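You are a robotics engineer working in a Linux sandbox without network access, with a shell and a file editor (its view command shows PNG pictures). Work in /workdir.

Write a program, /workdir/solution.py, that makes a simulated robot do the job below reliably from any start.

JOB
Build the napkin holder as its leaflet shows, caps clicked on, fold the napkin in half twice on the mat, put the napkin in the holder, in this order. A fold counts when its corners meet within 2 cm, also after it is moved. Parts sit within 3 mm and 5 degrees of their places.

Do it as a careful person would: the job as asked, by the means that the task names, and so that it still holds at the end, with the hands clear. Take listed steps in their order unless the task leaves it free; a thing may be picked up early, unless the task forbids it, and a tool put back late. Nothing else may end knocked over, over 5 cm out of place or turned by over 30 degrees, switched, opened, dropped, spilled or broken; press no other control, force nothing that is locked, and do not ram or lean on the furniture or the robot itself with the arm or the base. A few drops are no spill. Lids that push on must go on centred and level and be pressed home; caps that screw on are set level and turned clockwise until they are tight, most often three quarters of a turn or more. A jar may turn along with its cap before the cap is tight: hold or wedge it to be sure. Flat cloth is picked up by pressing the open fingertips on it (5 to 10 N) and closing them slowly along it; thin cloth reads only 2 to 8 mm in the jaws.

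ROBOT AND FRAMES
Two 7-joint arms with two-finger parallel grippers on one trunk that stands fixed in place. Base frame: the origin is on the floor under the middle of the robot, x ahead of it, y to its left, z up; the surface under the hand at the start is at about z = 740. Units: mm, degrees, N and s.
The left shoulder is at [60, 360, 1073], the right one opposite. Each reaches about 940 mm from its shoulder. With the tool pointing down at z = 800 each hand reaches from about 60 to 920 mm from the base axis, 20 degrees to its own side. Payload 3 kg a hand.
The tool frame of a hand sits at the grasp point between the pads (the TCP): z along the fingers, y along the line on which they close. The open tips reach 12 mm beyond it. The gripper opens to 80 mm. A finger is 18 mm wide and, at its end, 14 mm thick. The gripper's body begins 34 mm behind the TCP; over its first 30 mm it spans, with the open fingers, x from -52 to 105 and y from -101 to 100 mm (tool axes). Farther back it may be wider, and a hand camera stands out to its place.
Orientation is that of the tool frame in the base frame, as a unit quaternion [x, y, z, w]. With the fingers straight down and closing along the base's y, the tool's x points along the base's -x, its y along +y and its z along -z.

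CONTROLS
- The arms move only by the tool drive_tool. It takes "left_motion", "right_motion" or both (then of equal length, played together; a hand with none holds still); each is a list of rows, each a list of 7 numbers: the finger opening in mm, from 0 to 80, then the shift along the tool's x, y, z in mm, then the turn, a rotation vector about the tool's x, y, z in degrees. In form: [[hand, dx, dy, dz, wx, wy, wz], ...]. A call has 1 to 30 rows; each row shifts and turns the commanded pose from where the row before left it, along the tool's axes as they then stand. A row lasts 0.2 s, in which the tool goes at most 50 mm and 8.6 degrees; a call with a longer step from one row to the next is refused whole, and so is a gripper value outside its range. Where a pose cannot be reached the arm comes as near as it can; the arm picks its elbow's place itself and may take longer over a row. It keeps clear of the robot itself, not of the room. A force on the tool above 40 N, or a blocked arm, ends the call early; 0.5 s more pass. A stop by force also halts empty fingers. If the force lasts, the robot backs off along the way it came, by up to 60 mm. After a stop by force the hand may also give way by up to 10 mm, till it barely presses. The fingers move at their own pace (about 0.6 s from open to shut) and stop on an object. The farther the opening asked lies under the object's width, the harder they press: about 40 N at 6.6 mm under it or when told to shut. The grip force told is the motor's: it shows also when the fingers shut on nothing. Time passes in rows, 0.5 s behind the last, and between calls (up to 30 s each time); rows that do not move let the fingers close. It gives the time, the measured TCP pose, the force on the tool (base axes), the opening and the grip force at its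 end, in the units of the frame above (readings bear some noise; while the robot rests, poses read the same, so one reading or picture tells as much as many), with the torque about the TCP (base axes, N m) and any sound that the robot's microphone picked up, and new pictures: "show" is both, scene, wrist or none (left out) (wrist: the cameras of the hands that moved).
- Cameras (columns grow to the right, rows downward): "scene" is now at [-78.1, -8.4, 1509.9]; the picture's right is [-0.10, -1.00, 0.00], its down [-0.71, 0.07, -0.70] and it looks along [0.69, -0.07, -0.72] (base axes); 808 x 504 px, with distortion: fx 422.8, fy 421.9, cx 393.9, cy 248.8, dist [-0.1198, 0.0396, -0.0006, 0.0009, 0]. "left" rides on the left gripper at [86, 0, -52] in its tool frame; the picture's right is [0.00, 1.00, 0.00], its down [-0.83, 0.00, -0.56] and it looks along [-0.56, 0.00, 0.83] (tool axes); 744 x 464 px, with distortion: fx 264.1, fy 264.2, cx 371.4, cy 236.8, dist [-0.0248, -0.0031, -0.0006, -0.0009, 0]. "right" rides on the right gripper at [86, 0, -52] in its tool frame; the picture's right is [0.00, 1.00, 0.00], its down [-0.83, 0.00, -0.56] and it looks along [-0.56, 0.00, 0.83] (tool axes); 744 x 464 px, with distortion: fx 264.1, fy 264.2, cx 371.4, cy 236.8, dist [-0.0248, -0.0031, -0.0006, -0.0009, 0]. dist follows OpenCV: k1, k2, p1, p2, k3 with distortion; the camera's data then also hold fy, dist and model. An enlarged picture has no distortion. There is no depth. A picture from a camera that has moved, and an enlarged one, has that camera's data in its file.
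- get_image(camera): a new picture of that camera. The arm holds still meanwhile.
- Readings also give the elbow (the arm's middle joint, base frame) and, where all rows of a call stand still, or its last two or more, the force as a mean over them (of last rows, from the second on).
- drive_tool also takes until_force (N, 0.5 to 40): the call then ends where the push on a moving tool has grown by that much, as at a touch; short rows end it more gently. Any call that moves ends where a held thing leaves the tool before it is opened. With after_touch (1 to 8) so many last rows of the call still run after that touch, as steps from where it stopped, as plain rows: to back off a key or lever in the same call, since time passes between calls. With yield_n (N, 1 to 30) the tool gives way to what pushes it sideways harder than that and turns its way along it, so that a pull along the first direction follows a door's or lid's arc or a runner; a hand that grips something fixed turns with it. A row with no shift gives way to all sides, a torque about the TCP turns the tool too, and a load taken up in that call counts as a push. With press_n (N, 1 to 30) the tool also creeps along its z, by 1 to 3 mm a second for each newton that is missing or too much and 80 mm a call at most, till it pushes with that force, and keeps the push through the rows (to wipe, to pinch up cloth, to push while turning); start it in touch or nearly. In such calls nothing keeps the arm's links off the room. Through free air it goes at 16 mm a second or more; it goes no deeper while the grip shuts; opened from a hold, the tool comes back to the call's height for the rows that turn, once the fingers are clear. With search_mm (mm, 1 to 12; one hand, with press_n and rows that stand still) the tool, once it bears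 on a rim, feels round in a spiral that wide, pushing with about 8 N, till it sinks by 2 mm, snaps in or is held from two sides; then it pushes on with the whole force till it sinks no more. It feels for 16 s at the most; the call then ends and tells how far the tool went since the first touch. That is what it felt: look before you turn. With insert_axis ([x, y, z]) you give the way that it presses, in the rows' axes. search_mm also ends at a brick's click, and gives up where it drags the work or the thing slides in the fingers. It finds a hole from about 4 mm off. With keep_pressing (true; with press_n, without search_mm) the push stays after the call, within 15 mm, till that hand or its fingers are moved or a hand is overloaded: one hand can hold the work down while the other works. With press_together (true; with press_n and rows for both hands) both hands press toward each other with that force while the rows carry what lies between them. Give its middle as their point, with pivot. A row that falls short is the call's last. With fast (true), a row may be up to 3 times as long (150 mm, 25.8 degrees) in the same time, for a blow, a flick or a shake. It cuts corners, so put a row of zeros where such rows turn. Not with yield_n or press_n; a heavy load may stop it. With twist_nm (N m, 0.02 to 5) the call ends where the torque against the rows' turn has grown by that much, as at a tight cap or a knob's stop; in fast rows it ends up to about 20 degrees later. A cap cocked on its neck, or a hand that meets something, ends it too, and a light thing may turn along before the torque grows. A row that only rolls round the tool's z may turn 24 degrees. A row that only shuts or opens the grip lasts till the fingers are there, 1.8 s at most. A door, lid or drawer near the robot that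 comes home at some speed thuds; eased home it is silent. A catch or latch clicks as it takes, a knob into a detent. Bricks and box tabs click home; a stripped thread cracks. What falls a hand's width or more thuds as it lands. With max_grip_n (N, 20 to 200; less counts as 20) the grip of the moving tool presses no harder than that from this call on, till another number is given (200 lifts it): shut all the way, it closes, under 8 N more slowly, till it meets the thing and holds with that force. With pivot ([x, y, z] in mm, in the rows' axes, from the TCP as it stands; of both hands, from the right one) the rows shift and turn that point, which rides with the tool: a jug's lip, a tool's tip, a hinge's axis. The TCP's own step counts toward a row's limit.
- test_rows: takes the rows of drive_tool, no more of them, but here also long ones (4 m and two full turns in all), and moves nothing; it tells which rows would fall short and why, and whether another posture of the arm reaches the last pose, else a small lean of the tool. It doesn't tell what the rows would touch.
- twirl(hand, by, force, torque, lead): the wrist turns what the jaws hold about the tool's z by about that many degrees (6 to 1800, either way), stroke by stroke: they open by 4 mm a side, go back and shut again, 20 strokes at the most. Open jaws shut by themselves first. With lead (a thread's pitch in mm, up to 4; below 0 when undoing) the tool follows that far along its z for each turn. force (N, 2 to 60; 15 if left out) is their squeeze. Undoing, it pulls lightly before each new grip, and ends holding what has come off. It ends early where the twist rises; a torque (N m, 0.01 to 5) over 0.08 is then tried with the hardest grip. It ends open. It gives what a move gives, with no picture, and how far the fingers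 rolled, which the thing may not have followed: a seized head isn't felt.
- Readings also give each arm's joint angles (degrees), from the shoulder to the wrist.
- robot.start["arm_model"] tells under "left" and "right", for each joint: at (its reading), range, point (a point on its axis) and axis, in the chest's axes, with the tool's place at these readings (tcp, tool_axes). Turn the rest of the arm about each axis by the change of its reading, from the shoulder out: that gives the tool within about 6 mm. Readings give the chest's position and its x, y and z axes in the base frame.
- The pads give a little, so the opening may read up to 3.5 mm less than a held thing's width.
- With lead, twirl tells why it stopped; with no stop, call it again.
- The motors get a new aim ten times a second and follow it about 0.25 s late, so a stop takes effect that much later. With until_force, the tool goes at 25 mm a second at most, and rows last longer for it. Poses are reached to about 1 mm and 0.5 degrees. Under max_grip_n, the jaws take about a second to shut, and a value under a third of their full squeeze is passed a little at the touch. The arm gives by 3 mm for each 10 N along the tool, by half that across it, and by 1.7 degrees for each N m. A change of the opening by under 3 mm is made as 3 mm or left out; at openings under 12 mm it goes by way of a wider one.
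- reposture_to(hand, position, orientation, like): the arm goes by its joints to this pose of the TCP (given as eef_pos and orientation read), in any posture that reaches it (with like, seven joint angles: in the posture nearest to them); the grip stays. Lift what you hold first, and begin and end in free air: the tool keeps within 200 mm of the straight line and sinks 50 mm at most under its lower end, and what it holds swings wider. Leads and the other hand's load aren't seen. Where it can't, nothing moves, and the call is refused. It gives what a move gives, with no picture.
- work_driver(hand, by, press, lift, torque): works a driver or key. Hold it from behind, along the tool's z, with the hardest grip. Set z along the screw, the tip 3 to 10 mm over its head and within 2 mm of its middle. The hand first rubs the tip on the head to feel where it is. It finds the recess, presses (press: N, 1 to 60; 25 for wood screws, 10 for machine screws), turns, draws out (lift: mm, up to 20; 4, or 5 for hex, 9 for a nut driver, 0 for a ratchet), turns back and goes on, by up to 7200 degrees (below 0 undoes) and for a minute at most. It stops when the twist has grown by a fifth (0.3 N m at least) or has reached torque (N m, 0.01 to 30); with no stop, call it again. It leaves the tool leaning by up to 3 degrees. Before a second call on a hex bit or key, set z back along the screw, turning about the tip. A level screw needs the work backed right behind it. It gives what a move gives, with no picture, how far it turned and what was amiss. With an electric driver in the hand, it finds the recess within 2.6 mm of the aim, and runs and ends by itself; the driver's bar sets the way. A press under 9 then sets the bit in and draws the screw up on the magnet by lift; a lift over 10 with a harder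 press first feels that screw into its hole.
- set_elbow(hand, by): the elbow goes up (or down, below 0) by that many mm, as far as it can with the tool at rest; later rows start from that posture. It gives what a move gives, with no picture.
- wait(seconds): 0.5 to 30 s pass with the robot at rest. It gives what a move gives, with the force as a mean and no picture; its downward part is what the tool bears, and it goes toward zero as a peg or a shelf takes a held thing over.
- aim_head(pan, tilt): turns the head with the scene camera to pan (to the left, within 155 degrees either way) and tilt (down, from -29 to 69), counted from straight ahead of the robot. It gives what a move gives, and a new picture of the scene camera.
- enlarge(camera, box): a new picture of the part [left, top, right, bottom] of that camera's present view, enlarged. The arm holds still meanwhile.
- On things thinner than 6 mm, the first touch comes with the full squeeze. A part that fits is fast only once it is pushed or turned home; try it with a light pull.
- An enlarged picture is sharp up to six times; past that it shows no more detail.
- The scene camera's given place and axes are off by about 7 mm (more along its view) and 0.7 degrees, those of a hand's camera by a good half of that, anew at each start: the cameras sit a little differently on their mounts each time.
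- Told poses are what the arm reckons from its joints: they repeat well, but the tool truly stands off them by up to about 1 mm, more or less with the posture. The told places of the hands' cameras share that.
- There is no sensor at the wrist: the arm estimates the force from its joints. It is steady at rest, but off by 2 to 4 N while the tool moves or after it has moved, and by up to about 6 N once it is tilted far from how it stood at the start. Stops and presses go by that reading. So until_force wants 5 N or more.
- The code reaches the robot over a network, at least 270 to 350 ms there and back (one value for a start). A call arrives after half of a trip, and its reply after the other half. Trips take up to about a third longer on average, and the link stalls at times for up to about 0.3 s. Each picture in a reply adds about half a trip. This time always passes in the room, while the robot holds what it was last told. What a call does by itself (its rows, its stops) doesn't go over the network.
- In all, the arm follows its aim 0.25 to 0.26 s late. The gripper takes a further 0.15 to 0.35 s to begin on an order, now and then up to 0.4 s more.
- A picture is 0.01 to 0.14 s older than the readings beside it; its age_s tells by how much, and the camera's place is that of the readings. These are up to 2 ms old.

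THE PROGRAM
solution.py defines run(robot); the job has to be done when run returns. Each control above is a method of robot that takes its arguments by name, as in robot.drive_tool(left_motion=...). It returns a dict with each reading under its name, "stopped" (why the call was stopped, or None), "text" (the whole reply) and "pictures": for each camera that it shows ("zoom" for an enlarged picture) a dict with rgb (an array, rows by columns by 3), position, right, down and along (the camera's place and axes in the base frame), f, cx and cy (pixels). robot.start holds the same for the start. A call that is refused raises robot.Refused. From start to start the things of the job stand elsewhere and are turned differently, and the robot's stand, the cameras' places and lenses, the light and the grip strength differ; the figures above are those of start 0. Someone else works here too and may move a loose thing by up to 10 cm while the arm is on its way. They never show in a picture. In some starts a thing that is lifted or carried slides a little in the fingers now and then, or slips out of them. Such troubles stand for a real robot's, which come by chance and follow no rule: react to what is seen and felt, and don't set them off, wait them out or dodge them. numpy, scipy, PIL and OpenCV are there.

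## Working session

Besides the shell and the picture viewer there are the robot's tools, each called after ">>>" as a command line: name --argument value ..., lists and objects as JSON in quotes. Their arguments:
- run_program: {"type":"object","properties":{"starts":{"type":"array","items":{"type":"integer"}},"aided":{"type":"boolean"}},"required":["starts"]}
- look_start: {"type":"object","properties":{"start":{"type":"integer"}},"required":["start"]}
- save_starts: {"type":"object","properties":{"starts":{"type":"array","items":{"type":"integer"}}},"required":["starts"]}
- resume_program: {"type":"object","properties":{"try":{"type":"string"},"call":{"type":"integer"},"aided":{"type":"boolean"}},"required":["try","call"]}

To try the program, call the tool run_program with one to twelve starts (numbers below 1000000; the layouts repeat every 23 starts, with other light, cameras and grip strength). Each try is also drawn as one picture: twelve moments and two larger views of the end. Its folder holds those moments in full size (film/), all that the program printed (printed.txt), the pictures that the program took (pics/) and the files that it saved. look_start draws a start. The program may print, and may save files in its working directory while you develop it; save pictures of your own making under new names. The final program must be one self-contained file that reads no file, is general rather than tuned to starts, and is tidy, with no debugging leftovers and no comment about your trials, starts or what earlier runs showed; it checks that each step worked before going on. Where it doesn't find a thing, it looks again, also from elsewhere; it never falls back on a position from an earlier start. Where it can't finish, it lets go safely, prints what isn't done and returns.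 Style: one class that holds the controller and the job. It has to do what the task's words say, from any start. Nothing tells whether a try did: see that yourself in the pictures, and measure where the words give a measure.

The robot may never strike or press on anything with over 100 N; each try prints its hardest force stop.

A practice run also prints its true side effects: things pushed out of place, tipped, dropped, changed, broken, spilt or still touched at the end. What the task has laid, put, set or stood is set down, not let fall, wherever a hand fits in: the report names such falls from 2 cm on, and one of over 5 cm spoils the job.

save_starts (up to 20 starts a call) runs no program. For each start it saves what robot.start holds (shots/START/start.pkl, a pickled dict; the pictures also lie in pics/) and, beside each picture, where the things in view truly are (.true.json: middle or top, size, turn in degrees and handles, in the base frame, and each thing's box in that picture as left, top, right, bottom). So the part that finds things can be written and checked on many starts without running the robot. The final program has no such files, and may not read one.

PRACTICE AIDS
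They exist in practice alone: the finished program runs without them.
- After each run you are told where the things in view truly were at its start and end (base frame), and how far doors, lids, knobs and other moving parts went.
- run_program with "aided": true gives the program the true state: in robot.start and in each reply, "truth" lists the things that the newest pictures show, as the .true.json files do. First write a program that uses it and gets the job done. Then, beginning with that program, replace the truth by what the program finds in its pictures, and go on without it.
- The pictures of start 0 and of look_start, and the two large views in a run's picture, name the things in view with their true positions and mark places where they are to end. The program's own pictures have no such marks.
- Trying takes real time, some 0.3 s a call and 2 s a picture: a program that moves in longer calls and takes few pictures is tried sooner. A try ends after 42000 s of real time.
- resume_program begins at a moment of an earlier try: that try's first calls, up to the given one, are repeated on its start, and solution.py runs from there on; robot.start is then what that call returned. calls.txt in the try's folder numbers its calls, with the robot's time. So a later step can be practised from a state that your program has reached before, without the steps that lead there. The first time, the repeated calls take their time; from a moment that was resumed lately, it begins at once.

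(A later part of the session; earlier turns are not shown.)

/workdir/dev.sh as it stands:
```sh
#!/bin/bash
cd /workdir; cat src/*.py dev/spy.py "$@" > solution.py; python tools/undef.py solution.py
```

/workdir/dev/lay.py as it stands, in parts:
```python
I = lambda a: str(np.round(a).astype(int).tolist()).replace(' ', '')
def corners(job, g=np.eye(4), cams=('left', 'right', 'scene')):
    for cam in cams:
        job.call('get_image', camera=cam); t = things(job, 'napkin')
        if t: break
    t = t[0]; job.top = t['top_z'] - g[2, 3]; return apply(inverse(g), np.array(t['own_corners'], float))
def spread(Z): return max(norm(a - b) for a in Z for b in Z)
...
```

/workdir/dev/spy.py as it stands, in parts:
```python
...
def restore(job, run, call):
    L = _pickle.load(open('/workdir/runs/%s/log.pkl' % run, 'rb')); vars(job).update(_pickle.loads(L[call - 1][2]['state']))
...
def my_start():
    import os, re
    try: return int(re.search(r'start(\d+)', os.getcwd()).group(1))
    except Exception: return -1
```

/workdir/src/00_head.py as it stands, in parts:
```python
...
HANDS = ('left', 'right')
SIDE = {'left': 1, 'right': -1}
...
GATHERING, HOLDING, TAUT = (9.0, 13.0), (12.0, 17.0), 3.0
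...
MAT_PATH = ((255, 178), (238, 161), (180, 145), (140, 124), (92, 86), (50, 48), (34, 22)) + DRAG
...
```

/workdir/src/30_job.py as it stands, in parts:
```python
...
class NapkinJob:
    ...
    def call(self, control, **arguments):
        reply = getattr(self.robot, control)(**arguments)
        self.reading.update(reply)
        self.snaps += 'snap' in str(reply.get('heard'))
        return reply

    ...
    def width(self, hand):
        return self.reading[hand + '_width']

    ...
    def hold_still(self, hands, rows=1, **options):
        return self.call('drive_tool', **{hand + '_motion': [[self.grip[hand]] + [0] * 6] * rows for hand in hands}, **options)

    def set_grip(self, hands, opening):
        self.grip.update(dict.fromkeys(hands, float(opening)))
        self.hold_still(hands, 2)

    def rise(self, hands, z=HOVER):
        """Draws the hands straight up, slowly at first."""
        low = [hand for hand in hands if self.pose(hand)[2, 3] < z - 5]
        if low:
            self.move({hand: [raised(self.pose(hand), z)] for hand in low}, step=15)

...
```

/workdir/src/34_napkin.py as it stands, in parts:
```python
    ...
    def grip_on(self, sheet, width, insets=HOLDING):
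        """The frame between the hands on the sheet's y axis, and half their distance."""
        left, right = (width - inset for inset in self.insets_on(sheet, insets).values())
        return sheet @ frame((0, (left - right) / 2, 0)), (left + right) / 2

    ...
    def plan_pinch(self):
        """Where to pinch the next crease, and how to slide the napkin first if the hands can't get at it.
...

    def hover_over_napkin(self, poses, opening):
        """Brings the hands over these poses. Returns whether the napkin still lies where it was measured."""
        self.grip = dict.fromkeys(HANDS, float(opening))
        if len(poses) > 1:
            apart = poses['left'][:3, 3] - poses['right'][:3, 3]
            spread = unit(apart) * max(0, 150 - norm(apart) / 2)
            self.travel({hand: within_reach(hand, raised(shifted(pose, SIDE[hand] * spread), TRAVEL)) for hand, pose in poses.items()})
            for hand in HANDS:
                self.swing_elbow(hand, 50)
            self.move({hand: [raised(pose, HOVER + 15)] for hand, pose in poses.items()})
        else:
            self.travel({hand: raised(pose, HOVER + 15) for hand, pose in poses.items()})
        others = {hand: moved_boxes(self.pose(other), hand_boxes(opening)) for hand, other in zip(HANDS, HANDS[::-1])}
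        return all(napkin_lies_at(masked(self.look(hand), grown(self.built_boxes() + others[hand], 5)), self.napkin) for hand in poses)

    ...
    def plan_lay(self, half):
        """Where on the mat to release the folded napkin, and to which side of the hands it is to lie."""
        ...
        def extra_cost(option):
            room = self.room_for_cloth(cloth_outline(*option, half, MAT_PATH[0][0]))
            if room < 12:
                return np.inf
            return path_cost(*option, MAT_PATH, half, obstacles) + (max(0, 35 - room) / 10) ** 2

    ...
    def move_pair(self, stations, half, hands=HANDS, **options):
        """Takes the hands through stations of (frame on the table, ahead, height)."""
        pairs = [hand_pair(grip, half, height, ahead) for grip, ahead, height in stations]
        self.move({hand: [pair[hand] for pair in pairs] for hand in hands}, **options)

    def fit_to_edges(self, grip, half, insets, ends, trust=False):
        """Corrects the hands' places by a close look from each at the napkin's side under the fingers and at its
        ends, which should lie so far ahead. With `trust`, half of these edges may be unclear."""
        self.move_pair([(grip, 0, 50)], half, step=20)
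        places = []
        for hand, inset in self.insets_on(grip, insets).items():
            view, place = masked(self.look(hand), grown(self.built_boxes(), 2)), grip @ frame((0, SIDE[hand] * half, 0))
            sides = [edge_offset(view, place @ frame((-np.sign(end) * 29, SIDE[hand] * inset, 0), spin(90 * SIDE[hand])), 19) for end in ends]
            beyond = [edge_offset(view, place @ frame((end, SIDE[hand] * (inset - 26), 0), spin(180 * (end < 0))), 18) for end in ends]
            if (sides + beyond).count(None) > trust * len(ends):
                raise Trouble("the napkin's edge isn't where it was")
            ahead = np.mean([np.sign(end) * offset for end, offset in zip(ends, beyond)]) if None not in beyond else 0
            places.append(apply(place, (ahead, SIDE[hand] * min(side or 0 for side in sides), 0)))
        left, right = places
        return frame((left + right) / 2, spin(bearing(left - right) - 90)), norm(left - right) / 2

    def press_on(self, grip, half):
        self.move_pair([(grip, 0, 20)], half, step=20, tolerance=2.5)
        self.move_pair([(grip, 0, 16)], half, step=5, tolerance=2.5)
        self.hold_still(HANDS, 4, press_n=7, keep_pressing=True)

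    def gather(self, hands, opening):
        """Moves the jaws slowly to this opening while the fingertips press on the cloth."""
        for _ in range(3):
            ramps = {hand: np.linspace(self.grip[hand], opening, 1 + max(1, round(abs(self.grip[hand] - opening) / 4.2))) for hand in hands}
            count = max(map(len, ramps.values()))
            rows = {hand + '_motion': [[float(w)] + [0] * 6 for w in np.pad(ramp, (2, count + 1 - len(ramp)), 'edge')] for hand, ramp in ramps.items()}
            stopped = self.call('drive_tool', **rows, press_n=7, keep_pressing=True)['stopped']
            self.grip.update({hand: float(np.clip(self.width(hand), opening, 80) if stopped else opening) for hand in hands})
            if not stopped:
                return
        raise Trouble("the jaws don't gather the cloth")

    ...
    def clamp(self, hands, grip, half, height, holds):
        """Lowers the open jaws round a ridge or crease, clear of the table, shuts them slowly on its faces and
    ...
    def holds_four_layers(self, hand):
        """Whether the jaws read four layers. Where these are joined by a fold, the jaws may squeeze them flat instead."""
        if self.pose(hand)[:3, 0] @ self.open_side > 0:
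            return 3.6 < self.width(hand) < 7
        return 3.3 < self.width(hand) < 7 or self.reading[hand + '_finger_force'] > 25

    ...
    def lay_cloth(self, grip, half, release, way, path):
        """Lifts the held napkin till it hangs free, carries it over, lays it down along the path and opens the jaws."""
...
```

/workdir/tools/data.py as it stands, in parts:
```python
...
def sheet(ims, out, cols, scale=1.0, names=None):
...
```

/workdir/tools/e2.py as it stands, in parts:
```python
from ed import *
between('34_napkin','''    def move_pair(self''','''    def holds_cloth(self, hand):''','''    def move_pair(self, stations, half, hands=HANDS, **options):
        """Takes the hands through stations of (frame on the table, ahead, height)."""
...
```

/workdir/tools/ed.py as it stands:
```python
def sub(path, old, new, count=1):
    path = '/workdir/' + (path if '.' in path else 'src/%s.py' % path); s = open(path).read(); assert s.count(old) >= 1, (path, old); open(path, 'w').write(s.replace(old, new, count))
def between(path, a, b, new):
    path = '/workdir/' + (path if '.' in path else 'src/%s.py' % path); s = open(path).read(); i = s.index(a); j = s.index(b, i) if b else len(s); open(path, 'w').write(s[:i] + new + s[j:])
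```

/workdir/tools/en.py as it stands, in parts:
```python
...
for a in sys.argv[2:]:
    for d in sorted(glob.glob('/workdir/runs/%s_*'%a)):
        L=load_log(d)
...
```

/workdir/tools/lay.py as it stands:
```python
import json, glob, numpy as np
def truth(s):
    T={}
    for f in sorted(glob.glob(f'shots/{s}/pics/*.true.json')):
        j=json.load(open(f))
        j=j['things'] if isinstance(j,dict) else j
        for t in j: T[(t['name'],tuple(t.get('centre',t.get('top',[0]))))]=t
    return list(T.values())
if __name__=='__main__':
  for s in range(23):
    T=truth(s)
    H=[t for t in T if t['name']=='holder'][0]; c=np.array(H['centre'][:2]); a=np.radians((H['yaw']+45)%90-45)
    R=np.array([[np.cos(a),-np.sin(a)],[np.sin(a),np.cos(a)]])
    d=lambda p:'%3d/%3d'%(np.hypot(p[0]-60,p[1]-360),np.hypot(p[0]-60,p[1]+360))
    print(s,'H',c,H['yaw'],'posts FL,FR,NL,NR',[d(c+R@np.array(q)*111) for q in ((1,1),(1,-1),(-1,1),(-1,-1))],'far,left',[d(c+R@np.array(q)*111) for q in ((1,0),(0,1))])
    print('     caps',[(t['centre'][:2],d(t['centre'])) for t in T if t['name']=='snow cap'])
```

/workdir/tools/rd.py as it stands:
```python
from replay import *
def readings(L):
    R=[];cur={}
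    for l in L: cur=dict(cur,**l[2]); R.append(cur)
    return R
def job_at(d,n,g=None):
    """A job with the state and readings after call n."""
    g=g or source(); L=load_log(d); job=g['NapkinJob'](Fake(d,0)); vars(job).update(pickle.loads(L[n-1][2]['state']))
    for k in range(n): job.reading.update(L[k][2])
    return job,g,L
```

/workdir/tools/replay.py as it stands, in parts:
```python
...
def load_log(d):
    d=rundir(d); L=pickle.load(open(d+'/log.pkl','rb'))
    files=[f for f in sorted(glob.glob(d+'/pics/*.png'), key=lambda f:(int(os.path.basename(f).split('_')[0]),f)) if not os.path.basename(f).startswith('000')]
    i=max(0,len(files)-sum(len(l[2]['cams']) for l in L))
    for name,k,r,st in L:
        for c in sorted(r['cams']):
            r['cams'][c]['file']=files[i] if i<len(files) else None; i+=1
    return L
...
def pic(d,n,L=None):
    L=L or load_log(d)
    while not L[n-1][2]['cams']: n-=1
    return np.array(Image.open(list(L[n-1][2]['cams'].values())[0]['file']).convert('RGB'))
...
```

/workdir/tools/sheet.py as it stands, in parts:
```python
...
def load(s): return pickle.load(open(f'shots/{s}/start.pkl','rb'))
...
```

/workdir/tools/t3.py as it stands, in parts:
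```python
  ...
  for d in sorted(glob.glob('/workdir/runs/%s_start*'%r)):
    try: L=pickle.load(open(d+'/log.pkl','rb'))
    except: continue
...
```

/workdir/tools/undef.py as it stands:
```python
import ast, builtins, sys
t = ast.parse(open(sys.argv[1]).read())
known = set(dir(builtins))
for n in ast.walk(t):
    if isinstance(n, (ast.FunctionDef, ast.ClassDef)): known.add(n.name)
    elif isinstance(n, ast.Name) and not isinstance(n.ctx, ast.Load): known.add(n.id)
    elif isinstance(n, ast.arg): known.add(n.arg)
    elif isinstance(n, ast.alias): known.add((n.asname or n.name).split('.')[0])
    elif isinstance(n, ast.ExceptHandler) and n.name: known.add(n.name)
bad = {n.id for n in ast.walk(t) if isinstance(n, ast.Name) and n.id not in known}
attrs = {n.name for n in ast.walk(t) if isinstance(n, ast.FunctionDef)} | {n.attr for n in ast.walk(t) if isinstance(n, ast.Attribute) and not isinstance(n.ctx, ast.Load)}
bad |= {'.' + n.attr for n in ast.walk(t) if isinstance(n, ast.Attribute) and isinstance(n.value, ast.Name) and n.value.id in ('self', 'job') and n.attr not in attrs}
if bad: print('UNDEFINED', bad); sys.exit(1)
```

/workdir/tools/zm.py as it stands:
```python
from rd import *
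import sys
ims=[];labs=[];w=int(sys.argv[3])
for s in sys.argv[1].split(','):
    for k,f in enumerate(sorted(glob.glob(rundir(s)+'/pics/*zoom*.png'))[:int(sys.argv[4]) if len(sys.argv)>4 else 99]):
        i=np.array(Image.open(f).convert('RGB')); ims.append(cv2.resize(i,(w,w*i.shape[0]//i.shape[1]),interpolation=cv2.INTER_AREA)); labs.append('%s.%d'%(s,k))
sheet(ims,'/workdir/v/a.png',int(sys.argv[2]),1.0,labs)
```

```bash
cd /workdir/tools && grep -n "camera=" ../runs/227_start340/spy.txt | cut -c1-70 | sed 's/^[0-9]*://' | tr '\n' ';' | sed 's/camera=//g; s/hover_over_napkin/hov/g; s/fit_to_edges/fit/g; s/see_napkin>views/see/g' | cut -c1-2500; python3 - <<'E'
from rd import *
ims=[];labs=[]
for s,ns in (('333',(120,123,131,132)),):
    L=load_log(s)
    for n in ns: ims.append(pic(s,n,L)); labs.append('%s#%d'%(s,n))
sheet(ims,'/workdir/v/a.png',2,0.85,labs)
E
```

```text
#6 measure_holder>overviews scene;#8 measure_holder>views left;#12 measure_holder>views right;#14 see_caps>views right;#18 see_napkin>overviews scene;#20 see left;#25 fold>hov left;#26 fold>hov right;#28 fold>fit left;#29 fold>fit right;#41 see left;#45 fold>hov left;#46 fold>hov right;#48 fold>fit left;#49 fold>fit right;#62 see left;#66 fold>hov left;#67 fold>hov right;#69 fold>fit left;#70 fold>fit right;#81 see left;#85 fold>hov left;#86 fold>hov right;#88 fold>fit left;#89 fold>fit right;#101 see left;#105 fold>hov left;#106 fold>hov right;#108 fold>fit left;#109 fold>fit right;#121 see left;#124 drag>hov left;#125 drag>hov right;#133 see left;#138 fold>hov left;#139 fold>hov right;#141 fold>fit left;#142 fold>fit right;#156 lay2>corners left;#159 see left;#163 drag>hov left;#164 drag>hov right;#172 see left;#176 fold>hov left;#177 fold>hov right;#179 fold>fit left;#180 fold>fit right;#185 pinch_two_layers>gather2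 right box=[282, 285, 462, 410;#196 pinch_two_layers>gather2 left box=[282, 285, 462, 410];#213 lay2>corners left;#216 see left;#219 take_crease>hov left;#220 take_crease>hov right;#222 take_crease>fit left;#223 take_crease>fit right;#239 see left;#243 take_crease>hov left;#244 take_crease>hov right;#246 take_crease>fit left;#247 take_crease>fit right;#263 see left;#266 take_crease>hov left;#267 take_crease>hov right;#269 take_crease>fit left;#270 take_crease>fit right;#293 lay2>corners left;#298 see left;#301 take_crease>hov left;#303 take_crease>fit left;#304 take_crease>fit right;#309 see left;#312 take_crease>hov left;#314 take_crease>fit left;#315 take_crease>fit right;#320 see left;#323 take_crease>hov left;#325 take_crease>fit left;#326 take_crease>fit right;
```

View /workdir/v/a.png

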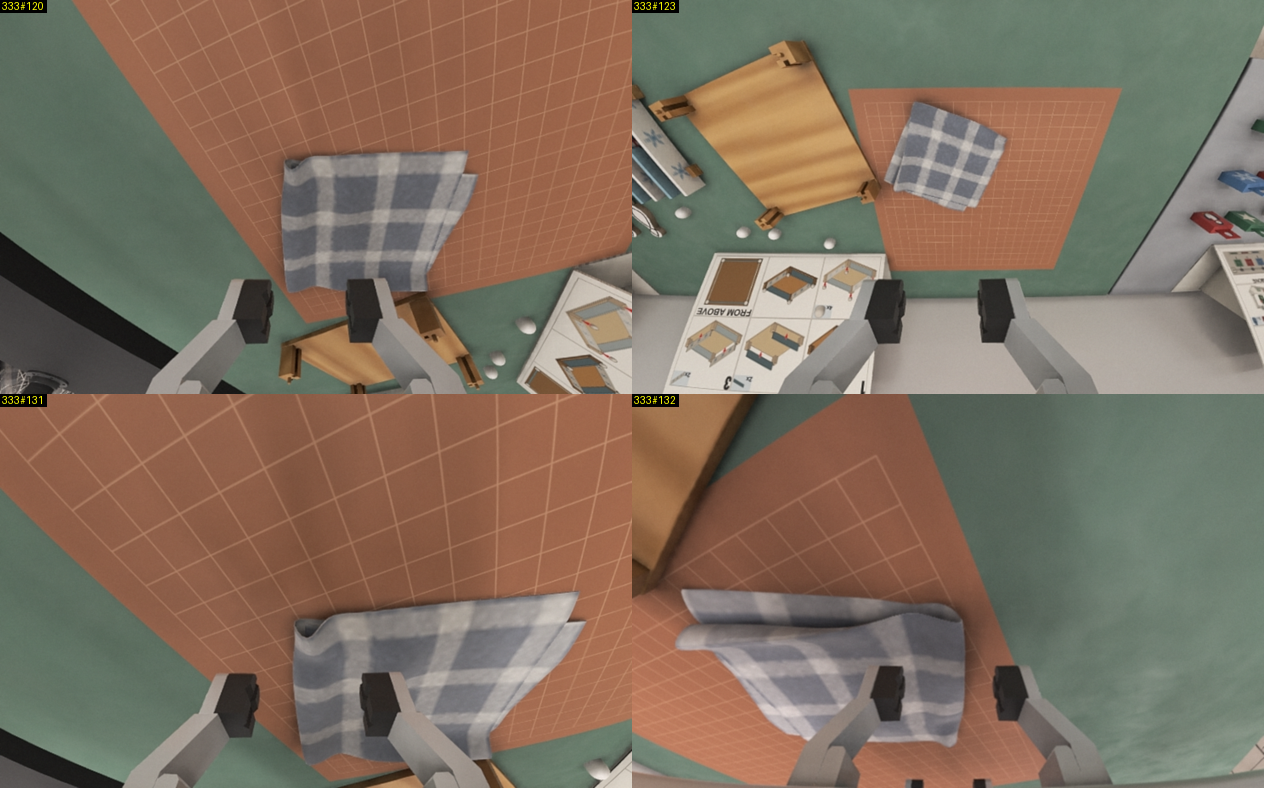

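```bash
cd /workdir/tools && sed -n '/^#29 /,/^#36 /p;/^#200 /,/^#236 /p' ../runs/227_start340/spy.txt | cut -c1-190; python3 - <<'E'
from rd import *
ims=[];labs=[]
for s,ns in (('340',(28,29,213,216,222,223)),):
    L=load_log(s)
    for n in ns: ims.append(pic(s,n,L)); labs.append('%s#%d'%(s,n))
sheet(ims,'/workdir/v/a.png',2,0.8,labs)
E
```

```text
#29 fold>fit_to_edges camera=right
#30 press_on>move_pair  l [697.2, 424.6, 759.5] w49.9 F[0, 0, 3] r [662.7, 138.6, 760.1] w49.9 F[-1, -1, 0]
#31 press_on>move_pair  l [696.8, 425.4, 756.4] w49.9 F[0, 1, 2] r [663.9, 138.3, 757.4] w49.9 F[-1, -1, 1]
#32 pinch_one_layer>press_on press_n=7 keep_pressing=True l [697.7, 425.4, 753.8] w49.9 F[3, 0, 5] r [664.3, 139.1, 754.3] w49.9 F[0, 0, 6]
#33 gather2>gather press_n=7 keep_pressing=True l [698.1, 425.5, 753.8] w24.2 F[1, 0, 8] r [664.6, 138.9, 754.1] w26.5 F[1, -1, 7]
#34 gather2>gather press_n=7 keep_pressing=True l [698.6, 425.5, 753.8] w2.0 F[1, -2, 7] r [664.0, 138.7, 753.9] w0.0 F[-1, -2, 7]
#35 gather2>gather press_n=7 keep_pressing=True l [698.8, 425.4, 753.9] w49.9 F[2, -2, 8] r [665.1, 138.8, 754.5] w49.5 F[1, 0, 7]
#36 free_hands>rise  l [697.4, 425.2, 896.2] w50.3 F[0, -2, 0] r [662.9, 138.1, 894.8] w49.5 F[1, 1, 1]
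#200 pinch_two_layers>set_grip  l [549.0, 265.4, 762.0] w30.0 F[1, -1, 0]
#201 clamp>move_pair  l [550.8, 262.3, 763.1] w30.0 F[0, 1, 2]
#202 clamp>move_pair  l [550.9, 263.3, 758.2] w30.0 F[2, 1, 3]
#203 pinch_two_layers>clamp  l [551.5, 263.0, 757.7] w4.3 F[1, -2, 3]
#204 clamp>move_pair  l [550.7, 262.7, 776.4] w4.7 F[0, -1, 1]
#205 lay_cloth>move_pair  l [550.1, 264.6, 945.2] w4.7 F[0, -1, 0] r [598.8, 128.7, 942.6] w3.9 F[-1, -2, -1]
#206 lay_cloth>move_pair  l [825.9, 198.5, 918.7] w4.7 F[1, 0, 1] r [776.4, 61.5, 917.7] w3.9 F[-1, 0, 2]
#207 lay2>lay_cloth  l [825.9, 198.4, 918.9] w4.7 F[1, 0, 1] r [776.5, 61.4, 917.8] w3.9 F[0, 0, 2]
#208 lay_cloth>move_pair  l [617.5, 274.1, 763.4] w4.7 F[0, -1, 2] r [568.5, 137.8, 763.2] w3.9 F[0, 1, 2]
#209 lay_cloth>move_pair  l [586.4, 286.5, 759.1] w4.7 F[0, -1, 1] r [537.6, 148.4, 758.6] w3.9 F[1, 1, 1]
#210 lay_cloth>set_grip  l [586.5, 286.5, 759.1] w11.7 F[2, -1, 2] r [537.2, 148.6, 758.4] w12.1 F[1, -2, 0]
#211 lay_cloth>move_pair  l [587.0, 286.9, 782.9] w29.6 F[1, 1, -1] r [537.1, 148.6, 783.0] w30.0 F[-2, -1, 0]
#212 lay2>rise  l [586.9, 285.6, 870.1] w29.6 F[0, 1, -1] r [536.3, 148.1, 870.1] w30.0 F[1, 1, 0]
#213 lay2>corners camera=left
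#214 park>travel  r [481.4, -699.6, 1019.0] w30.0 F[-1, 0, 0]
#215 views>travel  l [525.5, 194.7, 1071.7] w29.6 F[1, 0, 1]
#216 see_napkin>views camera=left
#217 hover_over_napkin>travel  l [588.5, 367.9, 899.3] w41.7 F[-1, 0, 0] r [518.7, 75.1, 898.5] w41.7 F[0, 0, 2]
#218 take_crease>hover_over_napkin  l [568.6, 288.3, 850.2] w41.7 F[2, 1, 1] r [537.5, 153.1, 850.5] w41.7 F[1, 1, 2]
#219 take_crease>hover_over_napkin camera=left
#220 take_crease>hover_over_napkin camera=right
#221 fit_to_edges>move_pair  l [570.2, 289.3, 791.0] w41.7 F[-1, 1, 3] r [537.7, 153.4, 790.0] w41.7 F[-1, 2, 1]
#222 take_crease>fit_to_edges camera=left
#223 take_crease>fit_to_edges camera=right
#224 clamp>move_pair  l [565.8, 288.7, 762.3] w41.7 F[1, 0, 3] r [530.6, 155.8, 763.1] w41.7 F[0, -1, 2]
#225 clamp>move_pair  l [565.7, 289.1, 757.7] w41.7 F[0, 0, 3] r [531.2, 154.1, 757.7] w41.7 F[-2, -1, 0]
#226 take_crease>clamp  l [565.7, 288.1, 759.6] w3.5 F[2, 1, 8] r [530.4, 154.4, 758.2] w3.9 F[-1, -1, 1]
#227 clamp>set_grip  l [565.7, 288.1, 759.2] w42.5 F[2, 0, 2] r [530.4, 154.4, 758.2] w42.1 F[-1, -1, 1]
#228 clamp>move_pair  l [564.7, 289.0, 761.5] w42.5 F[2, 1, 0] r [530.9, 155.6, 763.0] w42.1 F[-1, 0, 2]
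#229 clamp>move_pair  l [565.5, 289.1, 756.9] w42.5 F[1, 0, 2] r [531.4, 154.6, 756.6] w42.1 F[-1, 0, 0]
#230 take_crease>clamp  l [565.2, 289.2, 756.6] w2.3 F[0, 0, 2] r [531.8, 155.3, 757.0] w9.8 F[0, -1, 2]
#231 clamp>set_grip  l [566.1, 289.1, 756.6] w42.1 F[1, 1, 2] r [531.4, 154.9, 756.5] w41.7 F[0, 0, 1]
#232 clamp>move_pair  l [564.4, 288.1, 762.7] w42.1 F[2, 0, -1] r [531.1, 154.7, 762.6] w41.7 F[-1, 0, -1]
#233 clamp>move_pair  l [566.1, 288.0, 757.8] w42.1 F[0, 0, 2] r [530.7, 155.9, 758.1] w41.7 F[0, -1, 2]
#234 take_crease>clamp  l [565.9, 288.7, 757.8] w2.3 F[1, 0, 1] r [531.0, 156.1, 758.6] w2.7 F[0, 1, 2]
#235 clamp>set_grip  l [565.9, 288.7, 757.8] w42.5 F[1, 0, 1] r [530.8, 156.0, 757.8] w41.7 F[0, 2, 1]
#236 free_hands>rise  l [565.5, 288.7, 900.4] w42.5 F[0, -2, 0] r [529.7, 156.1, 899.8] w41.7 F[0, 0, 2]
```

View /workdir/v/a.png

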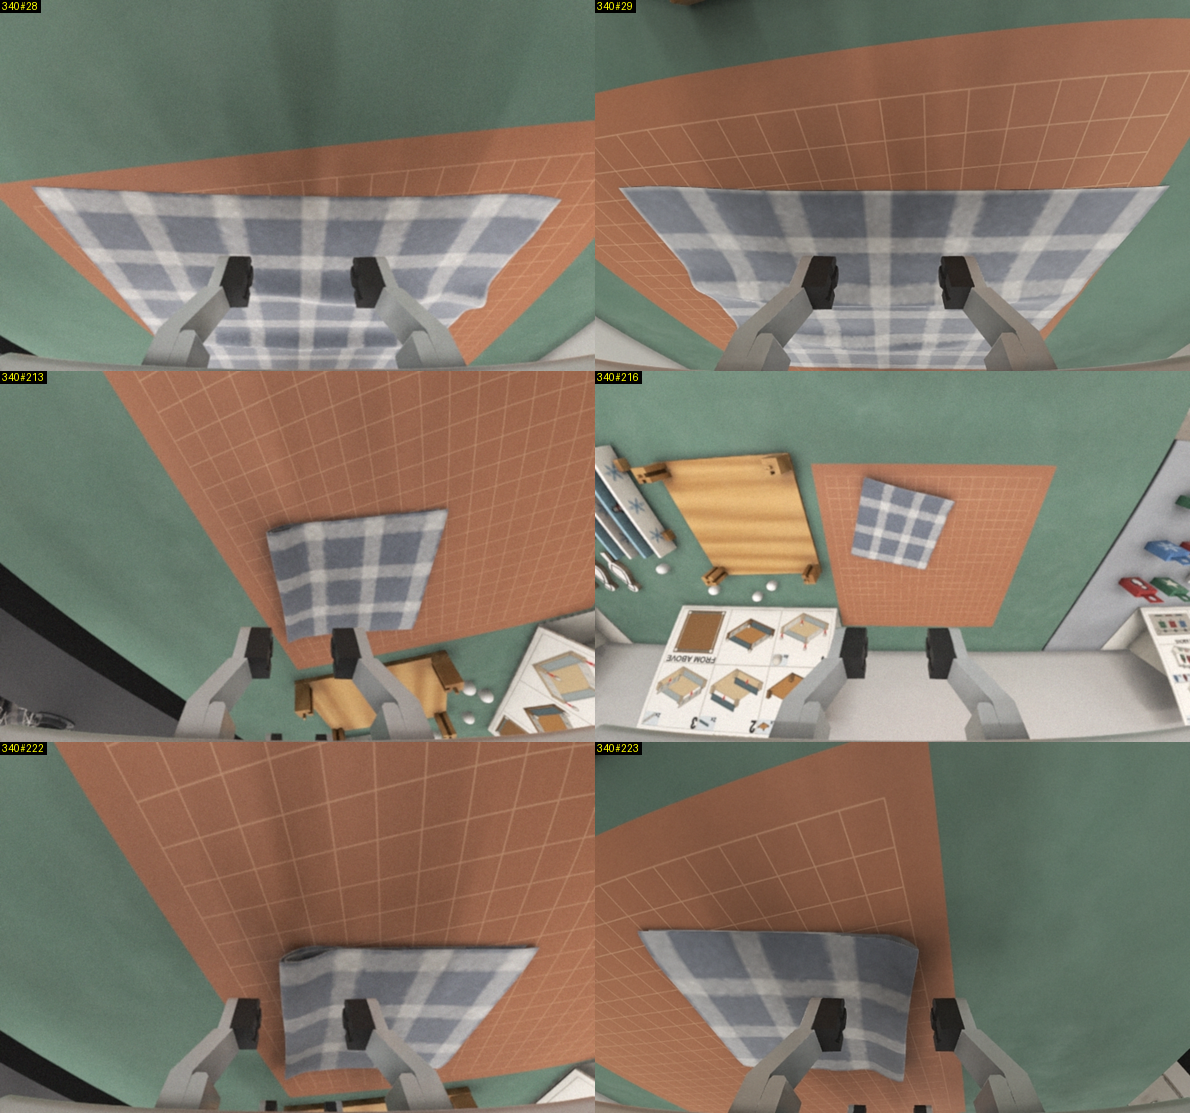

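```bash
cd /workdir/tools && cat > t8.py <<'E'
from rd import *
import sys
for run in sys.argv[2:]:
  for d in sorted(glob.glob('/workdir/runs/%s_*'%run)):
    try: L=pickle.load(open(d+'/log.pkl','rb'))
    except Exception: continue
    out=[];last=-9
    for n,(name,k,r,st) in enumerate(L):
        if name=='drive_tool' and st[-1]=='clamp' and sys.argv[1] in ' '.join(st):
            hs=[h for h in ('left','right') if h+'_motion' in k]
            out.append((' | #%d '%(n+1) if n-last>16 else ' > ')+'/'.join('%s%.1f,%d'%(h[0] if len(hs)==1 else '',r[h+'_width'],r[h+'_finger_force']) for h in hs)); last=n
    s=''.join(out)
    if sys.argv[1]=='pinch' or ' > ' in s: print(d.split('/')[-1].replace('_start','/'), s)
    else: print(d.split('start')[-1], 'ok x%d'%len(out), end='; ')
E
python3 t8.py take_crease 209 216 227; echo; python3 t8.py pinch 227 | grep -E "334|342|344"; python3 zm.py 344,334,342 8 200
```

```text
325 ok x1; 326 ok x1; 327 ok x1; 328 ok x1; 329 ok x1; 330 ok x1; 331 ok x1; 332 ok x1; 346 ok x1; 369 ok x1; 414 ok x1; 416 ok x1; 325 ok x0; 326 ok x0; 328 ok x4; 329 ok x4; 346 ok x4; 414 ok x4; 227/333  | #135 2.4,2/3.8,10 > 2.4,2/3.4,8 > 2.2,2/3.6,8 > 2.4,2/2.5,29 > 2.4,2/6.0,18 > 2.2,2/3.4,9 > 2.2,2/2.5,30 > 2.4,1/6.4,27
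334 ok x2; 335 ok x2; 336 ok x2; 337 ok x2; 338 ok x2; 339 ok x2; 227/340  | #226 3.5,5/3.9,8 > 2.3,7/9.8,22 > 2.3,2/2.7,2 > 2.3,2/3.1,3 > 2.3,4/2.3,4 > 2.3,1/2.3,1 > 2.3,2/2.3,3 > 2.3,1/2.7,2 > 2.3,2/2.3,3
341 ok x2; 342 ok x2; 343 ok x2; 344 ok x2; 
227/334  | #88 r3.6,8 > l3.0,5 | #132 r3.6,13 > l3.6,8 | #175 r3.6,7 > l4.8,12
227/342  | #93 r2.0,2 | #125 r3.0,3 | #159 r2.8,3 | #191 r3.5,8 > l4.5,12
227/344  | #94 r2.2,2 | #127 r3.4,5 | #161 r2.2,2 | #194 r2.2,38 > l2.9,3 | #236 r4.0,9 > l3.0,3 | #291 r3.4,6 > l2.4,10 | #335 r4.0,9 > l2.4,4 | #379 r3.8,7 > l2.4,3 | #423 r3.8,8 > l4.6,15
```

View /workdir/v/a.png

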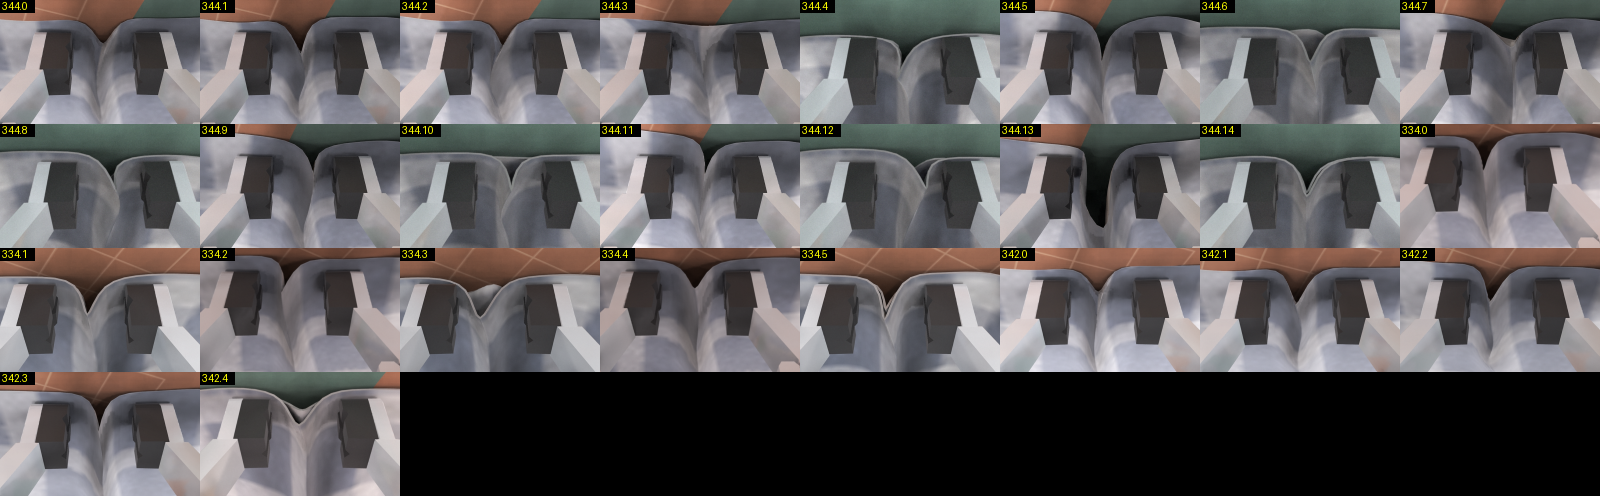

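```bash
cd /workdir && for s in 344 334 342; do grep -m6 "fold>hover_over_napkin camera=right" runs/227_start$s/spy.txt | cut -c1-5 | tr '\n' ' '; echo; done; grep -n STOP runs/227_start344/spy.txt | cut -c1-250
```

```text
#39 f #80 f #112  #146  #179  #221  
#38 f #73 f #117  #160  
#39 f #78 f #111  #144  #176  
372:#370 pinch_two_layers>press_on press_n=7 keep_pressing=True l [439.7, 332.7, 754.2] w49.9 F[-2, -2, 9] r [493.8, 206.0, 753.8] w50.2 F[0, -2, -1] STOP stopped in row 4 (left hand): the force on the tool passed its limit at 47 N (the readings are 
```

```bash
cd /workdir && sed -n '/^#366 /,/^#373 /p' runs/227_start344/spy.txt | cut -c1-420; cat > dev/r7.py <<'E'
RUN, CALL = {326: ('216_start326', 88), 325: ('216_start325', 81), 329: ('216_start329', 73), 344: ('227_start344', 80), 334: ('227_start334', 73), 342: ('227_start342', 78)}[my_start()]
GATHERING = (20.0, 13.0)
def main(job):
    restore(job, RUN, CALL); job.grip = dict.fromkeys(HANDS, 50.0)
    (sheet, length, width), _ = job.plan_pinch()
    grip, half = job.fit_to_edges(*job.grip_on(sheet, width, GATHERING), GATHERING, (-length, length), trust=True)
    cl, op = sorted(HANDS, key=lambda hand: SIDE[hand] * grip[:3, 1] @ job.open_side)
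    G, H = job.grip_on(grip, half, np.subtract(HOLDING, GATHERING))
    zoom = lambda h: job.call('enlarge', camera=h, box=[282, 265, 462, 400])
    W = lambda h: '%.1f,%d' % (job.width(h), job.reading[h + '_finger_force'])
    def press(h):
        job.move_pair([(grip, 0, 20)], half, [h], step=20, tolerance=2.5); job.move_pair([(grip, 0, 16)], half, [h], step=5, tolerance=2.5); job.hold_still([h], 4, press_n=7, keep_pressing=True)
    press(cl); job.gather([cl], 26); zoom(cl); job.gather([cl], 16)
    job.move_pair([(grip, 0, 24)], half, [cl], step=8); job.set_grip([cl], 30)
    print('closed', job.clamp([cl], G, H, 18, job.holds_cloth), W(cl), end=' ')
    job.move_pair([(G, 0, 65)], H - 5, [cl], step=8); zoom(op); press(op); zoom(op)
    job.gather([op], 26); zoom(op); job.gather([op], 16)
    job.move_pair([(G, 0, 26)], H, [cl], step=8)
    job.move_pair([(grip, 0, 24)], half, [op], step=8); job.set_grip([op], 30)
    print('open', job.clamp([op], G, H, 18, job.holds_cloth), W(op), W(cl), end=' ')
    job.move_pair([(G, 0, 22)], H, [cl], step=6); job.set_grip([cl], 30); print('re', job.clamp([cl], G, H, 18, job.holds_cloth), W(cl), end=' ')
    release, way = job.plan_lay(H); job.lay_cloth(G, H, release, way, MAT_PATH); job.rise(HANDS, 870); Z = corners(job, release); print('e%d' % spread(Z), I(Z[:, 0] * way - 150), job.top)
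E
cd tools && python3 - <<'E'
from ed import *
sub('34_napkin', "(max(0, 35 - room) / 10) ** 2", "(max(0, 45 - room) / 6) ** 2")
E
cd .. && ./dev.sh dev/lay.py dev/r7.py
```

```text
#366 fold>fit_to_edges camera=left
#367 fold>fit_to_edges camera=right
#368 press_on>move_pair  l [439.4, 332.9, 759.9] w49.9 F[0, -2, 0] r [492.6, 204.1, 760.6] w50.2 F[0, 0, -1]
#369 press_on>move_pair  l [439.1, 333.1, 756.1] w49.9 F[0, -1, 0] r [492.8, 204.5, 755.4] w50.2 F[0, -1, 0]
#370 pinch_two_layers>press_on press_n=7 keep_pressing=True l [439.7, 332.7, 754.2] w49.9 F[-2, -2, 9] r [493.8, 206.0, 753.8] w50.2 F[0, -2, -1] STOP stopped in row 4 (left hand): the force on the tool passed its limit at 47 N (the readings are from after the stop); the commanded pose is now the measured one
#371 gather2>gather press_n=7 keep_pressing=True r [494.3, 207.0, 753.4] w24.5 F[-2, -1, 7]
#372 pinch_two_layers>gather2 camera=right box=[282, 285, 462, 410]
#373 gather2>gather press_n=7 keep_pressing=True r [494.6, 207.3, 753.4] w15.4 F[0, -1, 7]
```

>>> resume_program --try "runs/227_start344" --call 80 --aided true

```text
start 344: the program ran to its end; ended at 293 s after 49 calls; force stops 0; side effects: none; picture: runs/228_start344/film.png
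truly, at the start (base frame, mm): holder middle [552.0, 15.0, 768.0], turned -90.0 degrees; snowflake panel middle [624.0, -185.0, 764.0], turned 7.0 degrees; lettered panel middle [628.0, -221.0, 764.0], turned 7.0 degrees; snowflake panel middle [633.0, -256.0, 764.0], turned 7.0 degrees; lettered panel middle [637.0, -292.0, 764.0], turned 7.0 degrees; snow cap middle [754.0, 8.0, 750.0], turned -136.0 degrees; snow cap middle [736.0, -58.0, 750.0], turned 61.0 degrees; snow cap middle [788.0, -140.0, 750.0], turned -112.0 degrees; snow cap middle [807.0, -231.0, 750.0], turned 27.0 degrees; napkin middle [719.0, 405.0, 741.0], its own corners [[491.0, 471.0, 741.0], [652.0, 180.0, 741.0], [943.0, 346.0, 741.0], [791.0, 624.0, 741.0]], 98% lying open; mat top [710.0, 360.0, 740.0], turned 90.0 degrees; holder top [552.0, 15.0, 748.0], turned 90.0 degrees; panel rest middle [630.0, -238.0, 748.0], turned -83.0 degrees; long snowflake arm middle [585.0, -372.0, 746.0], turned -3.0 degrees; long snowflake arm middle [585.0, -438.0, 746.0], turned 1.0 degrees; long snowflake arm middle [735.0, -372.0, 746.0], turned 3.0 degrees
truly, at the end (base frame, mm): holder middle [552.0, 15.0, 768.0], turned -90.0 degrees; snowflake panel middle [624.0, -185.0, 764.0], turned 7.0 degrees; lettered panel middle [628.0, -221.0, 764.0], turned 7.0 degrees; snowflake panel middle [633.0, -256.0, 764.0], turned 7.0 degrees; lettered panel middle [637.0, -292.0, 764.0], turned 7.0 degrees; snow cap middle [754.0, 8.0, 750.0], turned -136.0 degrees; snow cap middle [736.0, -58.0, 750.0], turned 61.0 degrees; snow cap middle [788.0, -140.0, 750.0], turned -112.0 degrees; snow cap middle [807.0, -231.0, 750.0], turned 27.0 degrees; napkin middle [624.0, 251.0, 747.0], its own corners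 [[723.0, 322.0, 741.0], [713.0, 310.0, 741.0], [690.0, 244.0, 741.0], [740.0, 206.0, 741.0]], 32% lying open; mat top [710.0, 360.0, 740.0], turned 90.0 degrees; holder top [552.0, 15.0, 748.0], turned 90.0 degrees
closed False 30.2,0 open True 2.4,2 30.2,0 re True 9.9,26 e117 [1,-4,-3,57] 45.0
calls 49 time 293
```

>>> resume_program --try "runs/227_start334" --call 73 --aided true

```text
start 334: the program ran to its end; ended at 265 s after 48 calls; force stops 0; side effects: none; picture: runs/229_start334/film.png
truly, at the start (base frame, mm): holder middle [615.0, -285.0, 768.0], turned 86.0 degrees; snowflake panel middle [530.0, -481.0, 764.0], turned -18.0 degrees; lettered panel middle [519.0, -516.0, 764.0], turned -18.0 degrees; snowflake panel middle [509.0, -550.0, 764.0], turned -18.0 degrees; lettered panel middle [498.0, -584.0, 764.0], turned -18.0 degrees; snow cap middle [782.0, -181.0, 750.0], turned -86.0 degrees; snow cap middle [780.0, -228.0, 750.0], turned -61.0 degrees; snow cap middle [799.0, -310.0, 750.0], turned -96.0 degrees; snow cap middle [798.0, -431.0, 750.0], turned 54.0 degrees; napkin middle [750.0, 99.0, 741.0], its own corners [[564.0, 245.0, 741.0], [601.0, -86.0, 741.0], [935.0, -42.0, 741.0], [899.0, 275.0, 741.0]], 98% lying open; mat top [710.0, 60.0, 740.0], turned 90.0 degrees; holder top [615.0, -285.0, 748.0], turned -94.0 degrees; panel rest middle [514.0, -533.0, 748.0], turned -108.0 degrees; long snowflake arm middle [585.0, -672.0, 746.0], turned -3.0 degrees
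truly, at the end (base frame, mm): holder middle [615.0, -285.0, 768.0], turned 86.0 degrees; snowflake panel middle [530.0, -481.0, 764.0], turned -18.0 degrees; lettered panel middle [519.0, -516.0, 764.0], turned -18.0 degrees; snowflake panel middle [509.0, -550.0, 764.0], turned -18.0 degrees; lettered panel middle [498.0, -584.0, 764.0], turned -18.0 degrees; snow cap middle [782.0, -181.0, 750.0], turned -86.0 degrees; snow cap middle [780.0, -228.0, 750.0], turned -61.0 degrees; snow cap middle [799.0, -310.0, 750.0], turned -96.0 degrees; snow cap middle [798.0, -431.0, 750.0], turned 54.0 degrees; napkin middle [593.0, 24.0, 743.0], its own corners [[677.0, 105.0, 742.0], [654.0, 106.0, 741.0], [674.0, 100.0, 741.0], [672.0, 101.0, 741.0]], 26% lying open; mat top [710.0, 60.0, 740.0], turned 90.0 degrees; holder top [615.0, -285.0, 748.0], turned -94.0 degrees
closed True 3.9,8 open True 3.6,5 3.9,8 re True 3.9,8 e23 [-10,-34,-14,-16] 17.0
calls 48 time 264
```

>>> resume_program --try "runs/227_start342" --call 78 --aided true

```text
start 342: the program ran to its end; ended at 303 s after 48 calls; force stops 0; side effects: none; picture: runs/230_start342/film.png
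truly, at the start (base frame, mm): holder middle [583.0, -13.0, 768.0], turned -89.0 degrees; snowflake panel middle [632.0, -189.0, 764.0], turned -1.0 degrees; lettered panel middle [632.0, -225.0, 764.0], turned -1.0 degrees; snowflake panel middle [631.0, -261.0, 764.0], turned -1.0 degrees; lettered panel middle [631.0, -297.0, 764.0], turned -1.0 degrees; snow cap middle [798.0, -160.0, 750.0], turned -34.0 degrees; snow cap middle [748.0, 88.0, 750.0], turned -34.0 degrees; snow cap middle [804.0, -2.0, 750.0], turned -66.0 degrees; snow cap middle [756.0, -130.0, 750.0], turned -89.0 degrees; napkin middle [740.0, 377.0, 741.0], its own corners [[532.0, 490.0, 741.0], [624.0, 170.0, 741.0], [946.0, 269.0, 741.0], [857.0, 575.0, 741.0]], 98% lying open; mat top [710.0, 360.0, 740.0], turned 90.0 degrees; holder top [583.0, -13.0, 748.0], turned 91.0 degrees; panel rest middle [632.0, -243.0, 748.0], turned -91.0 degrees; long snowflake arm middle [585.0, -372.0, 746.0], turned -3.0 degrees; long snowflake arm middle [585.0, -438.0, 746.0], turned 1.0 degrees; long snowflake arm middle [735.0, -372.0, 746.0], turned 3.0 degrees
truly, at the end (base frame, mm): holder middle [583.0, -13.0, 768.0], turned -89.0 degrees; snowflake panel middle [632.0, -189.0, 764.0], turned -1.0 degrees; lettered panel middle [632.0, -225.0, 764.0], turned -1.0 degrees; snowflake panel middle [631.0, -261.0, 764.0], turned -1.0 degrees; lettered panel middle [631.0, -297.0, 764.0], turned -1.0 degrees; snow cap middle [798.0, -160.0, 750.0], turned -34.0 degrees; snow cap middle [748.0, 88.0, 750.0], turned -34.0 degrees; snow cap middle [804.0, -2.0, 750.0], turned -66.0 degrees; snow cap middle [756.0, -130.0, 750.0], turned -89.0 degrees; napkin middle [616.0, 263.0, 745.0],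 its own corners [[720.0, 311.0, 742.0], [699.0, 305.0, 740.0], [727.0, 290.0, 741.0], [728.0, 298.0, 742.0]], 26% lying open; mat top [710.0, 360.0, 740.0], turned 90.0 degrees; holder top [583.0, -13.0, 748.0], turned 91.0 degrees
closed True 2.2,2 open True 3.2,6 2.2,0 re True 2.5,31 e31 [-12,-30,1,0] 31.0
calls 48 time 302
```

```bash
cd /workdir/tools && python3 zm.py 344,334,342 4 360
```

```text
(no output)
```

View /workdir/v/a.png

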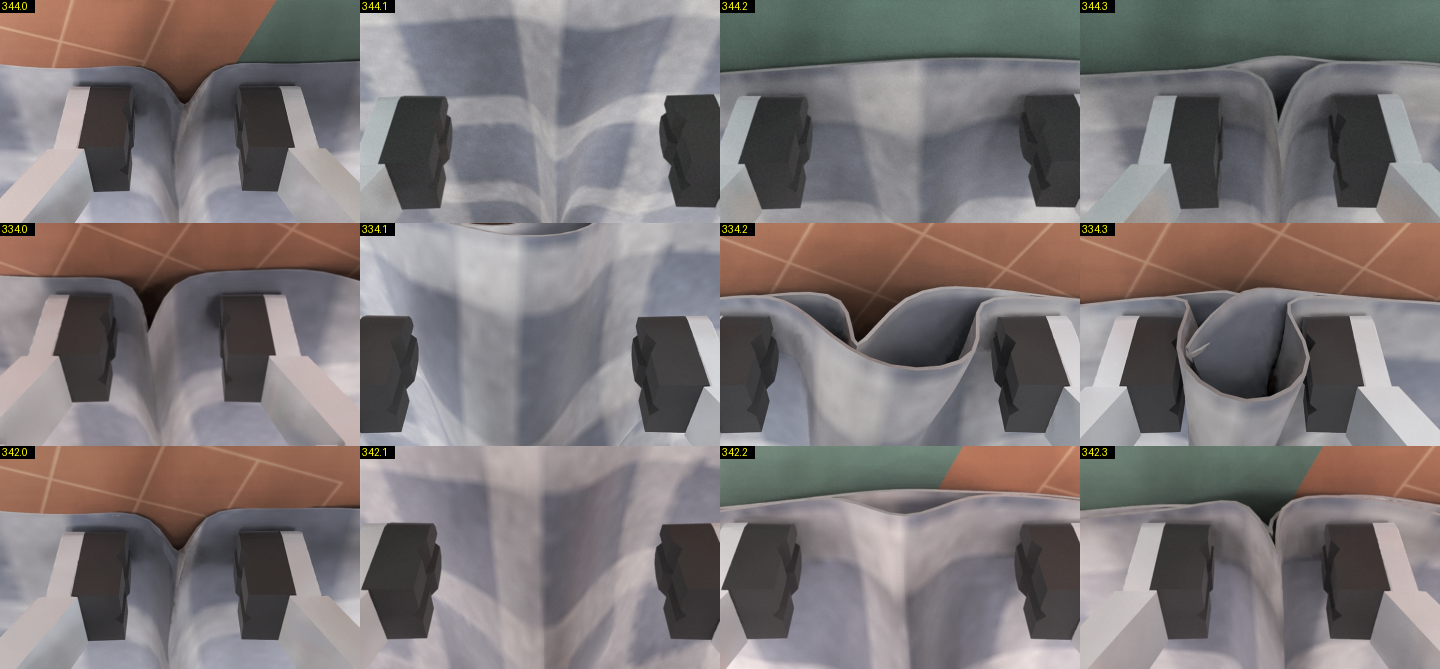

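```bash
cd /workdir && cat > dev/r7.py <<'E'
RUN, CALL = {326: ('216_start326', 88), 325: ('216_start325', 81), 329: ('216_start329', 73), 344: ('227_start344', 80), 334: ('227_start334', 73), 342: ('227_start342', 78)}[my_start()]
GATHERING = (12.0, 3.0)
def main(job):
    restore(job, RUN, CALL); job.grip = dict.fromkeys(HANDS, 50.0)
    (sheet, length, width), _ = job.plan_pinch()
    grip, half = job.fit_to_edges(*job.grip_on(sheet, width, GATHERING), GATHERING, (-length, length), trust=True)
    cl, op = sorted(HANDS, key=lambda hand: SIDE[hand] * grip[:3, 1] @ job.open_side)
    G, H = job.grip_on(grip, half, np.subtract(HOLDING, GATHERING))
    zoom = lambda h: job.call('enlarge', camera=h, box=[282, 275, 462, 410])
    W = lambda h: '%.1f,%d' % (job.width(h), job.reading[h + '_finger_force'])
    job.press_on(grip, half); job.gather([cl], 26); zoom(cl); job.gather([cl], 16)
    job.move_pair([(grip, 0, 24)], half, [cl], step=8); job.set_grip([cl], 30); zoom(cl)
    print('closed', job.clamp([cl], G, H, 18, job.holds_cloth), W(cl), end=' ')
    job.move_pair([(G, 0, 65)], H - 5, [cl], step=8); zoom(op)
    job.gather([op], 26); zoom(op); job.gather([op], 16)
    job.move_pair([(G, 0, 26)], H, [cl], step=8)
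    job.move_pair([(grip, 0, 24)], half, [op], step=8); job.set_grip([op], 30); zoom(op)
    print('open', job.clamp([op], G, H, 18, job.holds_cloth), W(op), W(cl), end=' ')
    job.move_pair([(G, 0, 22)], H, [cl], step=6); job.set_grip([cl], 30); print('re', job.clamp([cl], G, H, 18, job.holds_cloth), W(cl), end=' ')
    release, way = job.plan_lay(H); job.lay_cloth(G, H, release, way, MAT_PATH); job.rise(HANDS, 870); Z = corners(job, release); print('e%d' % spread(Z), I(Z[:, 0] * way - 150), job.top)
E
./dev.sh dev/lay.py dev/r7.py
```

```text
(no output)
```

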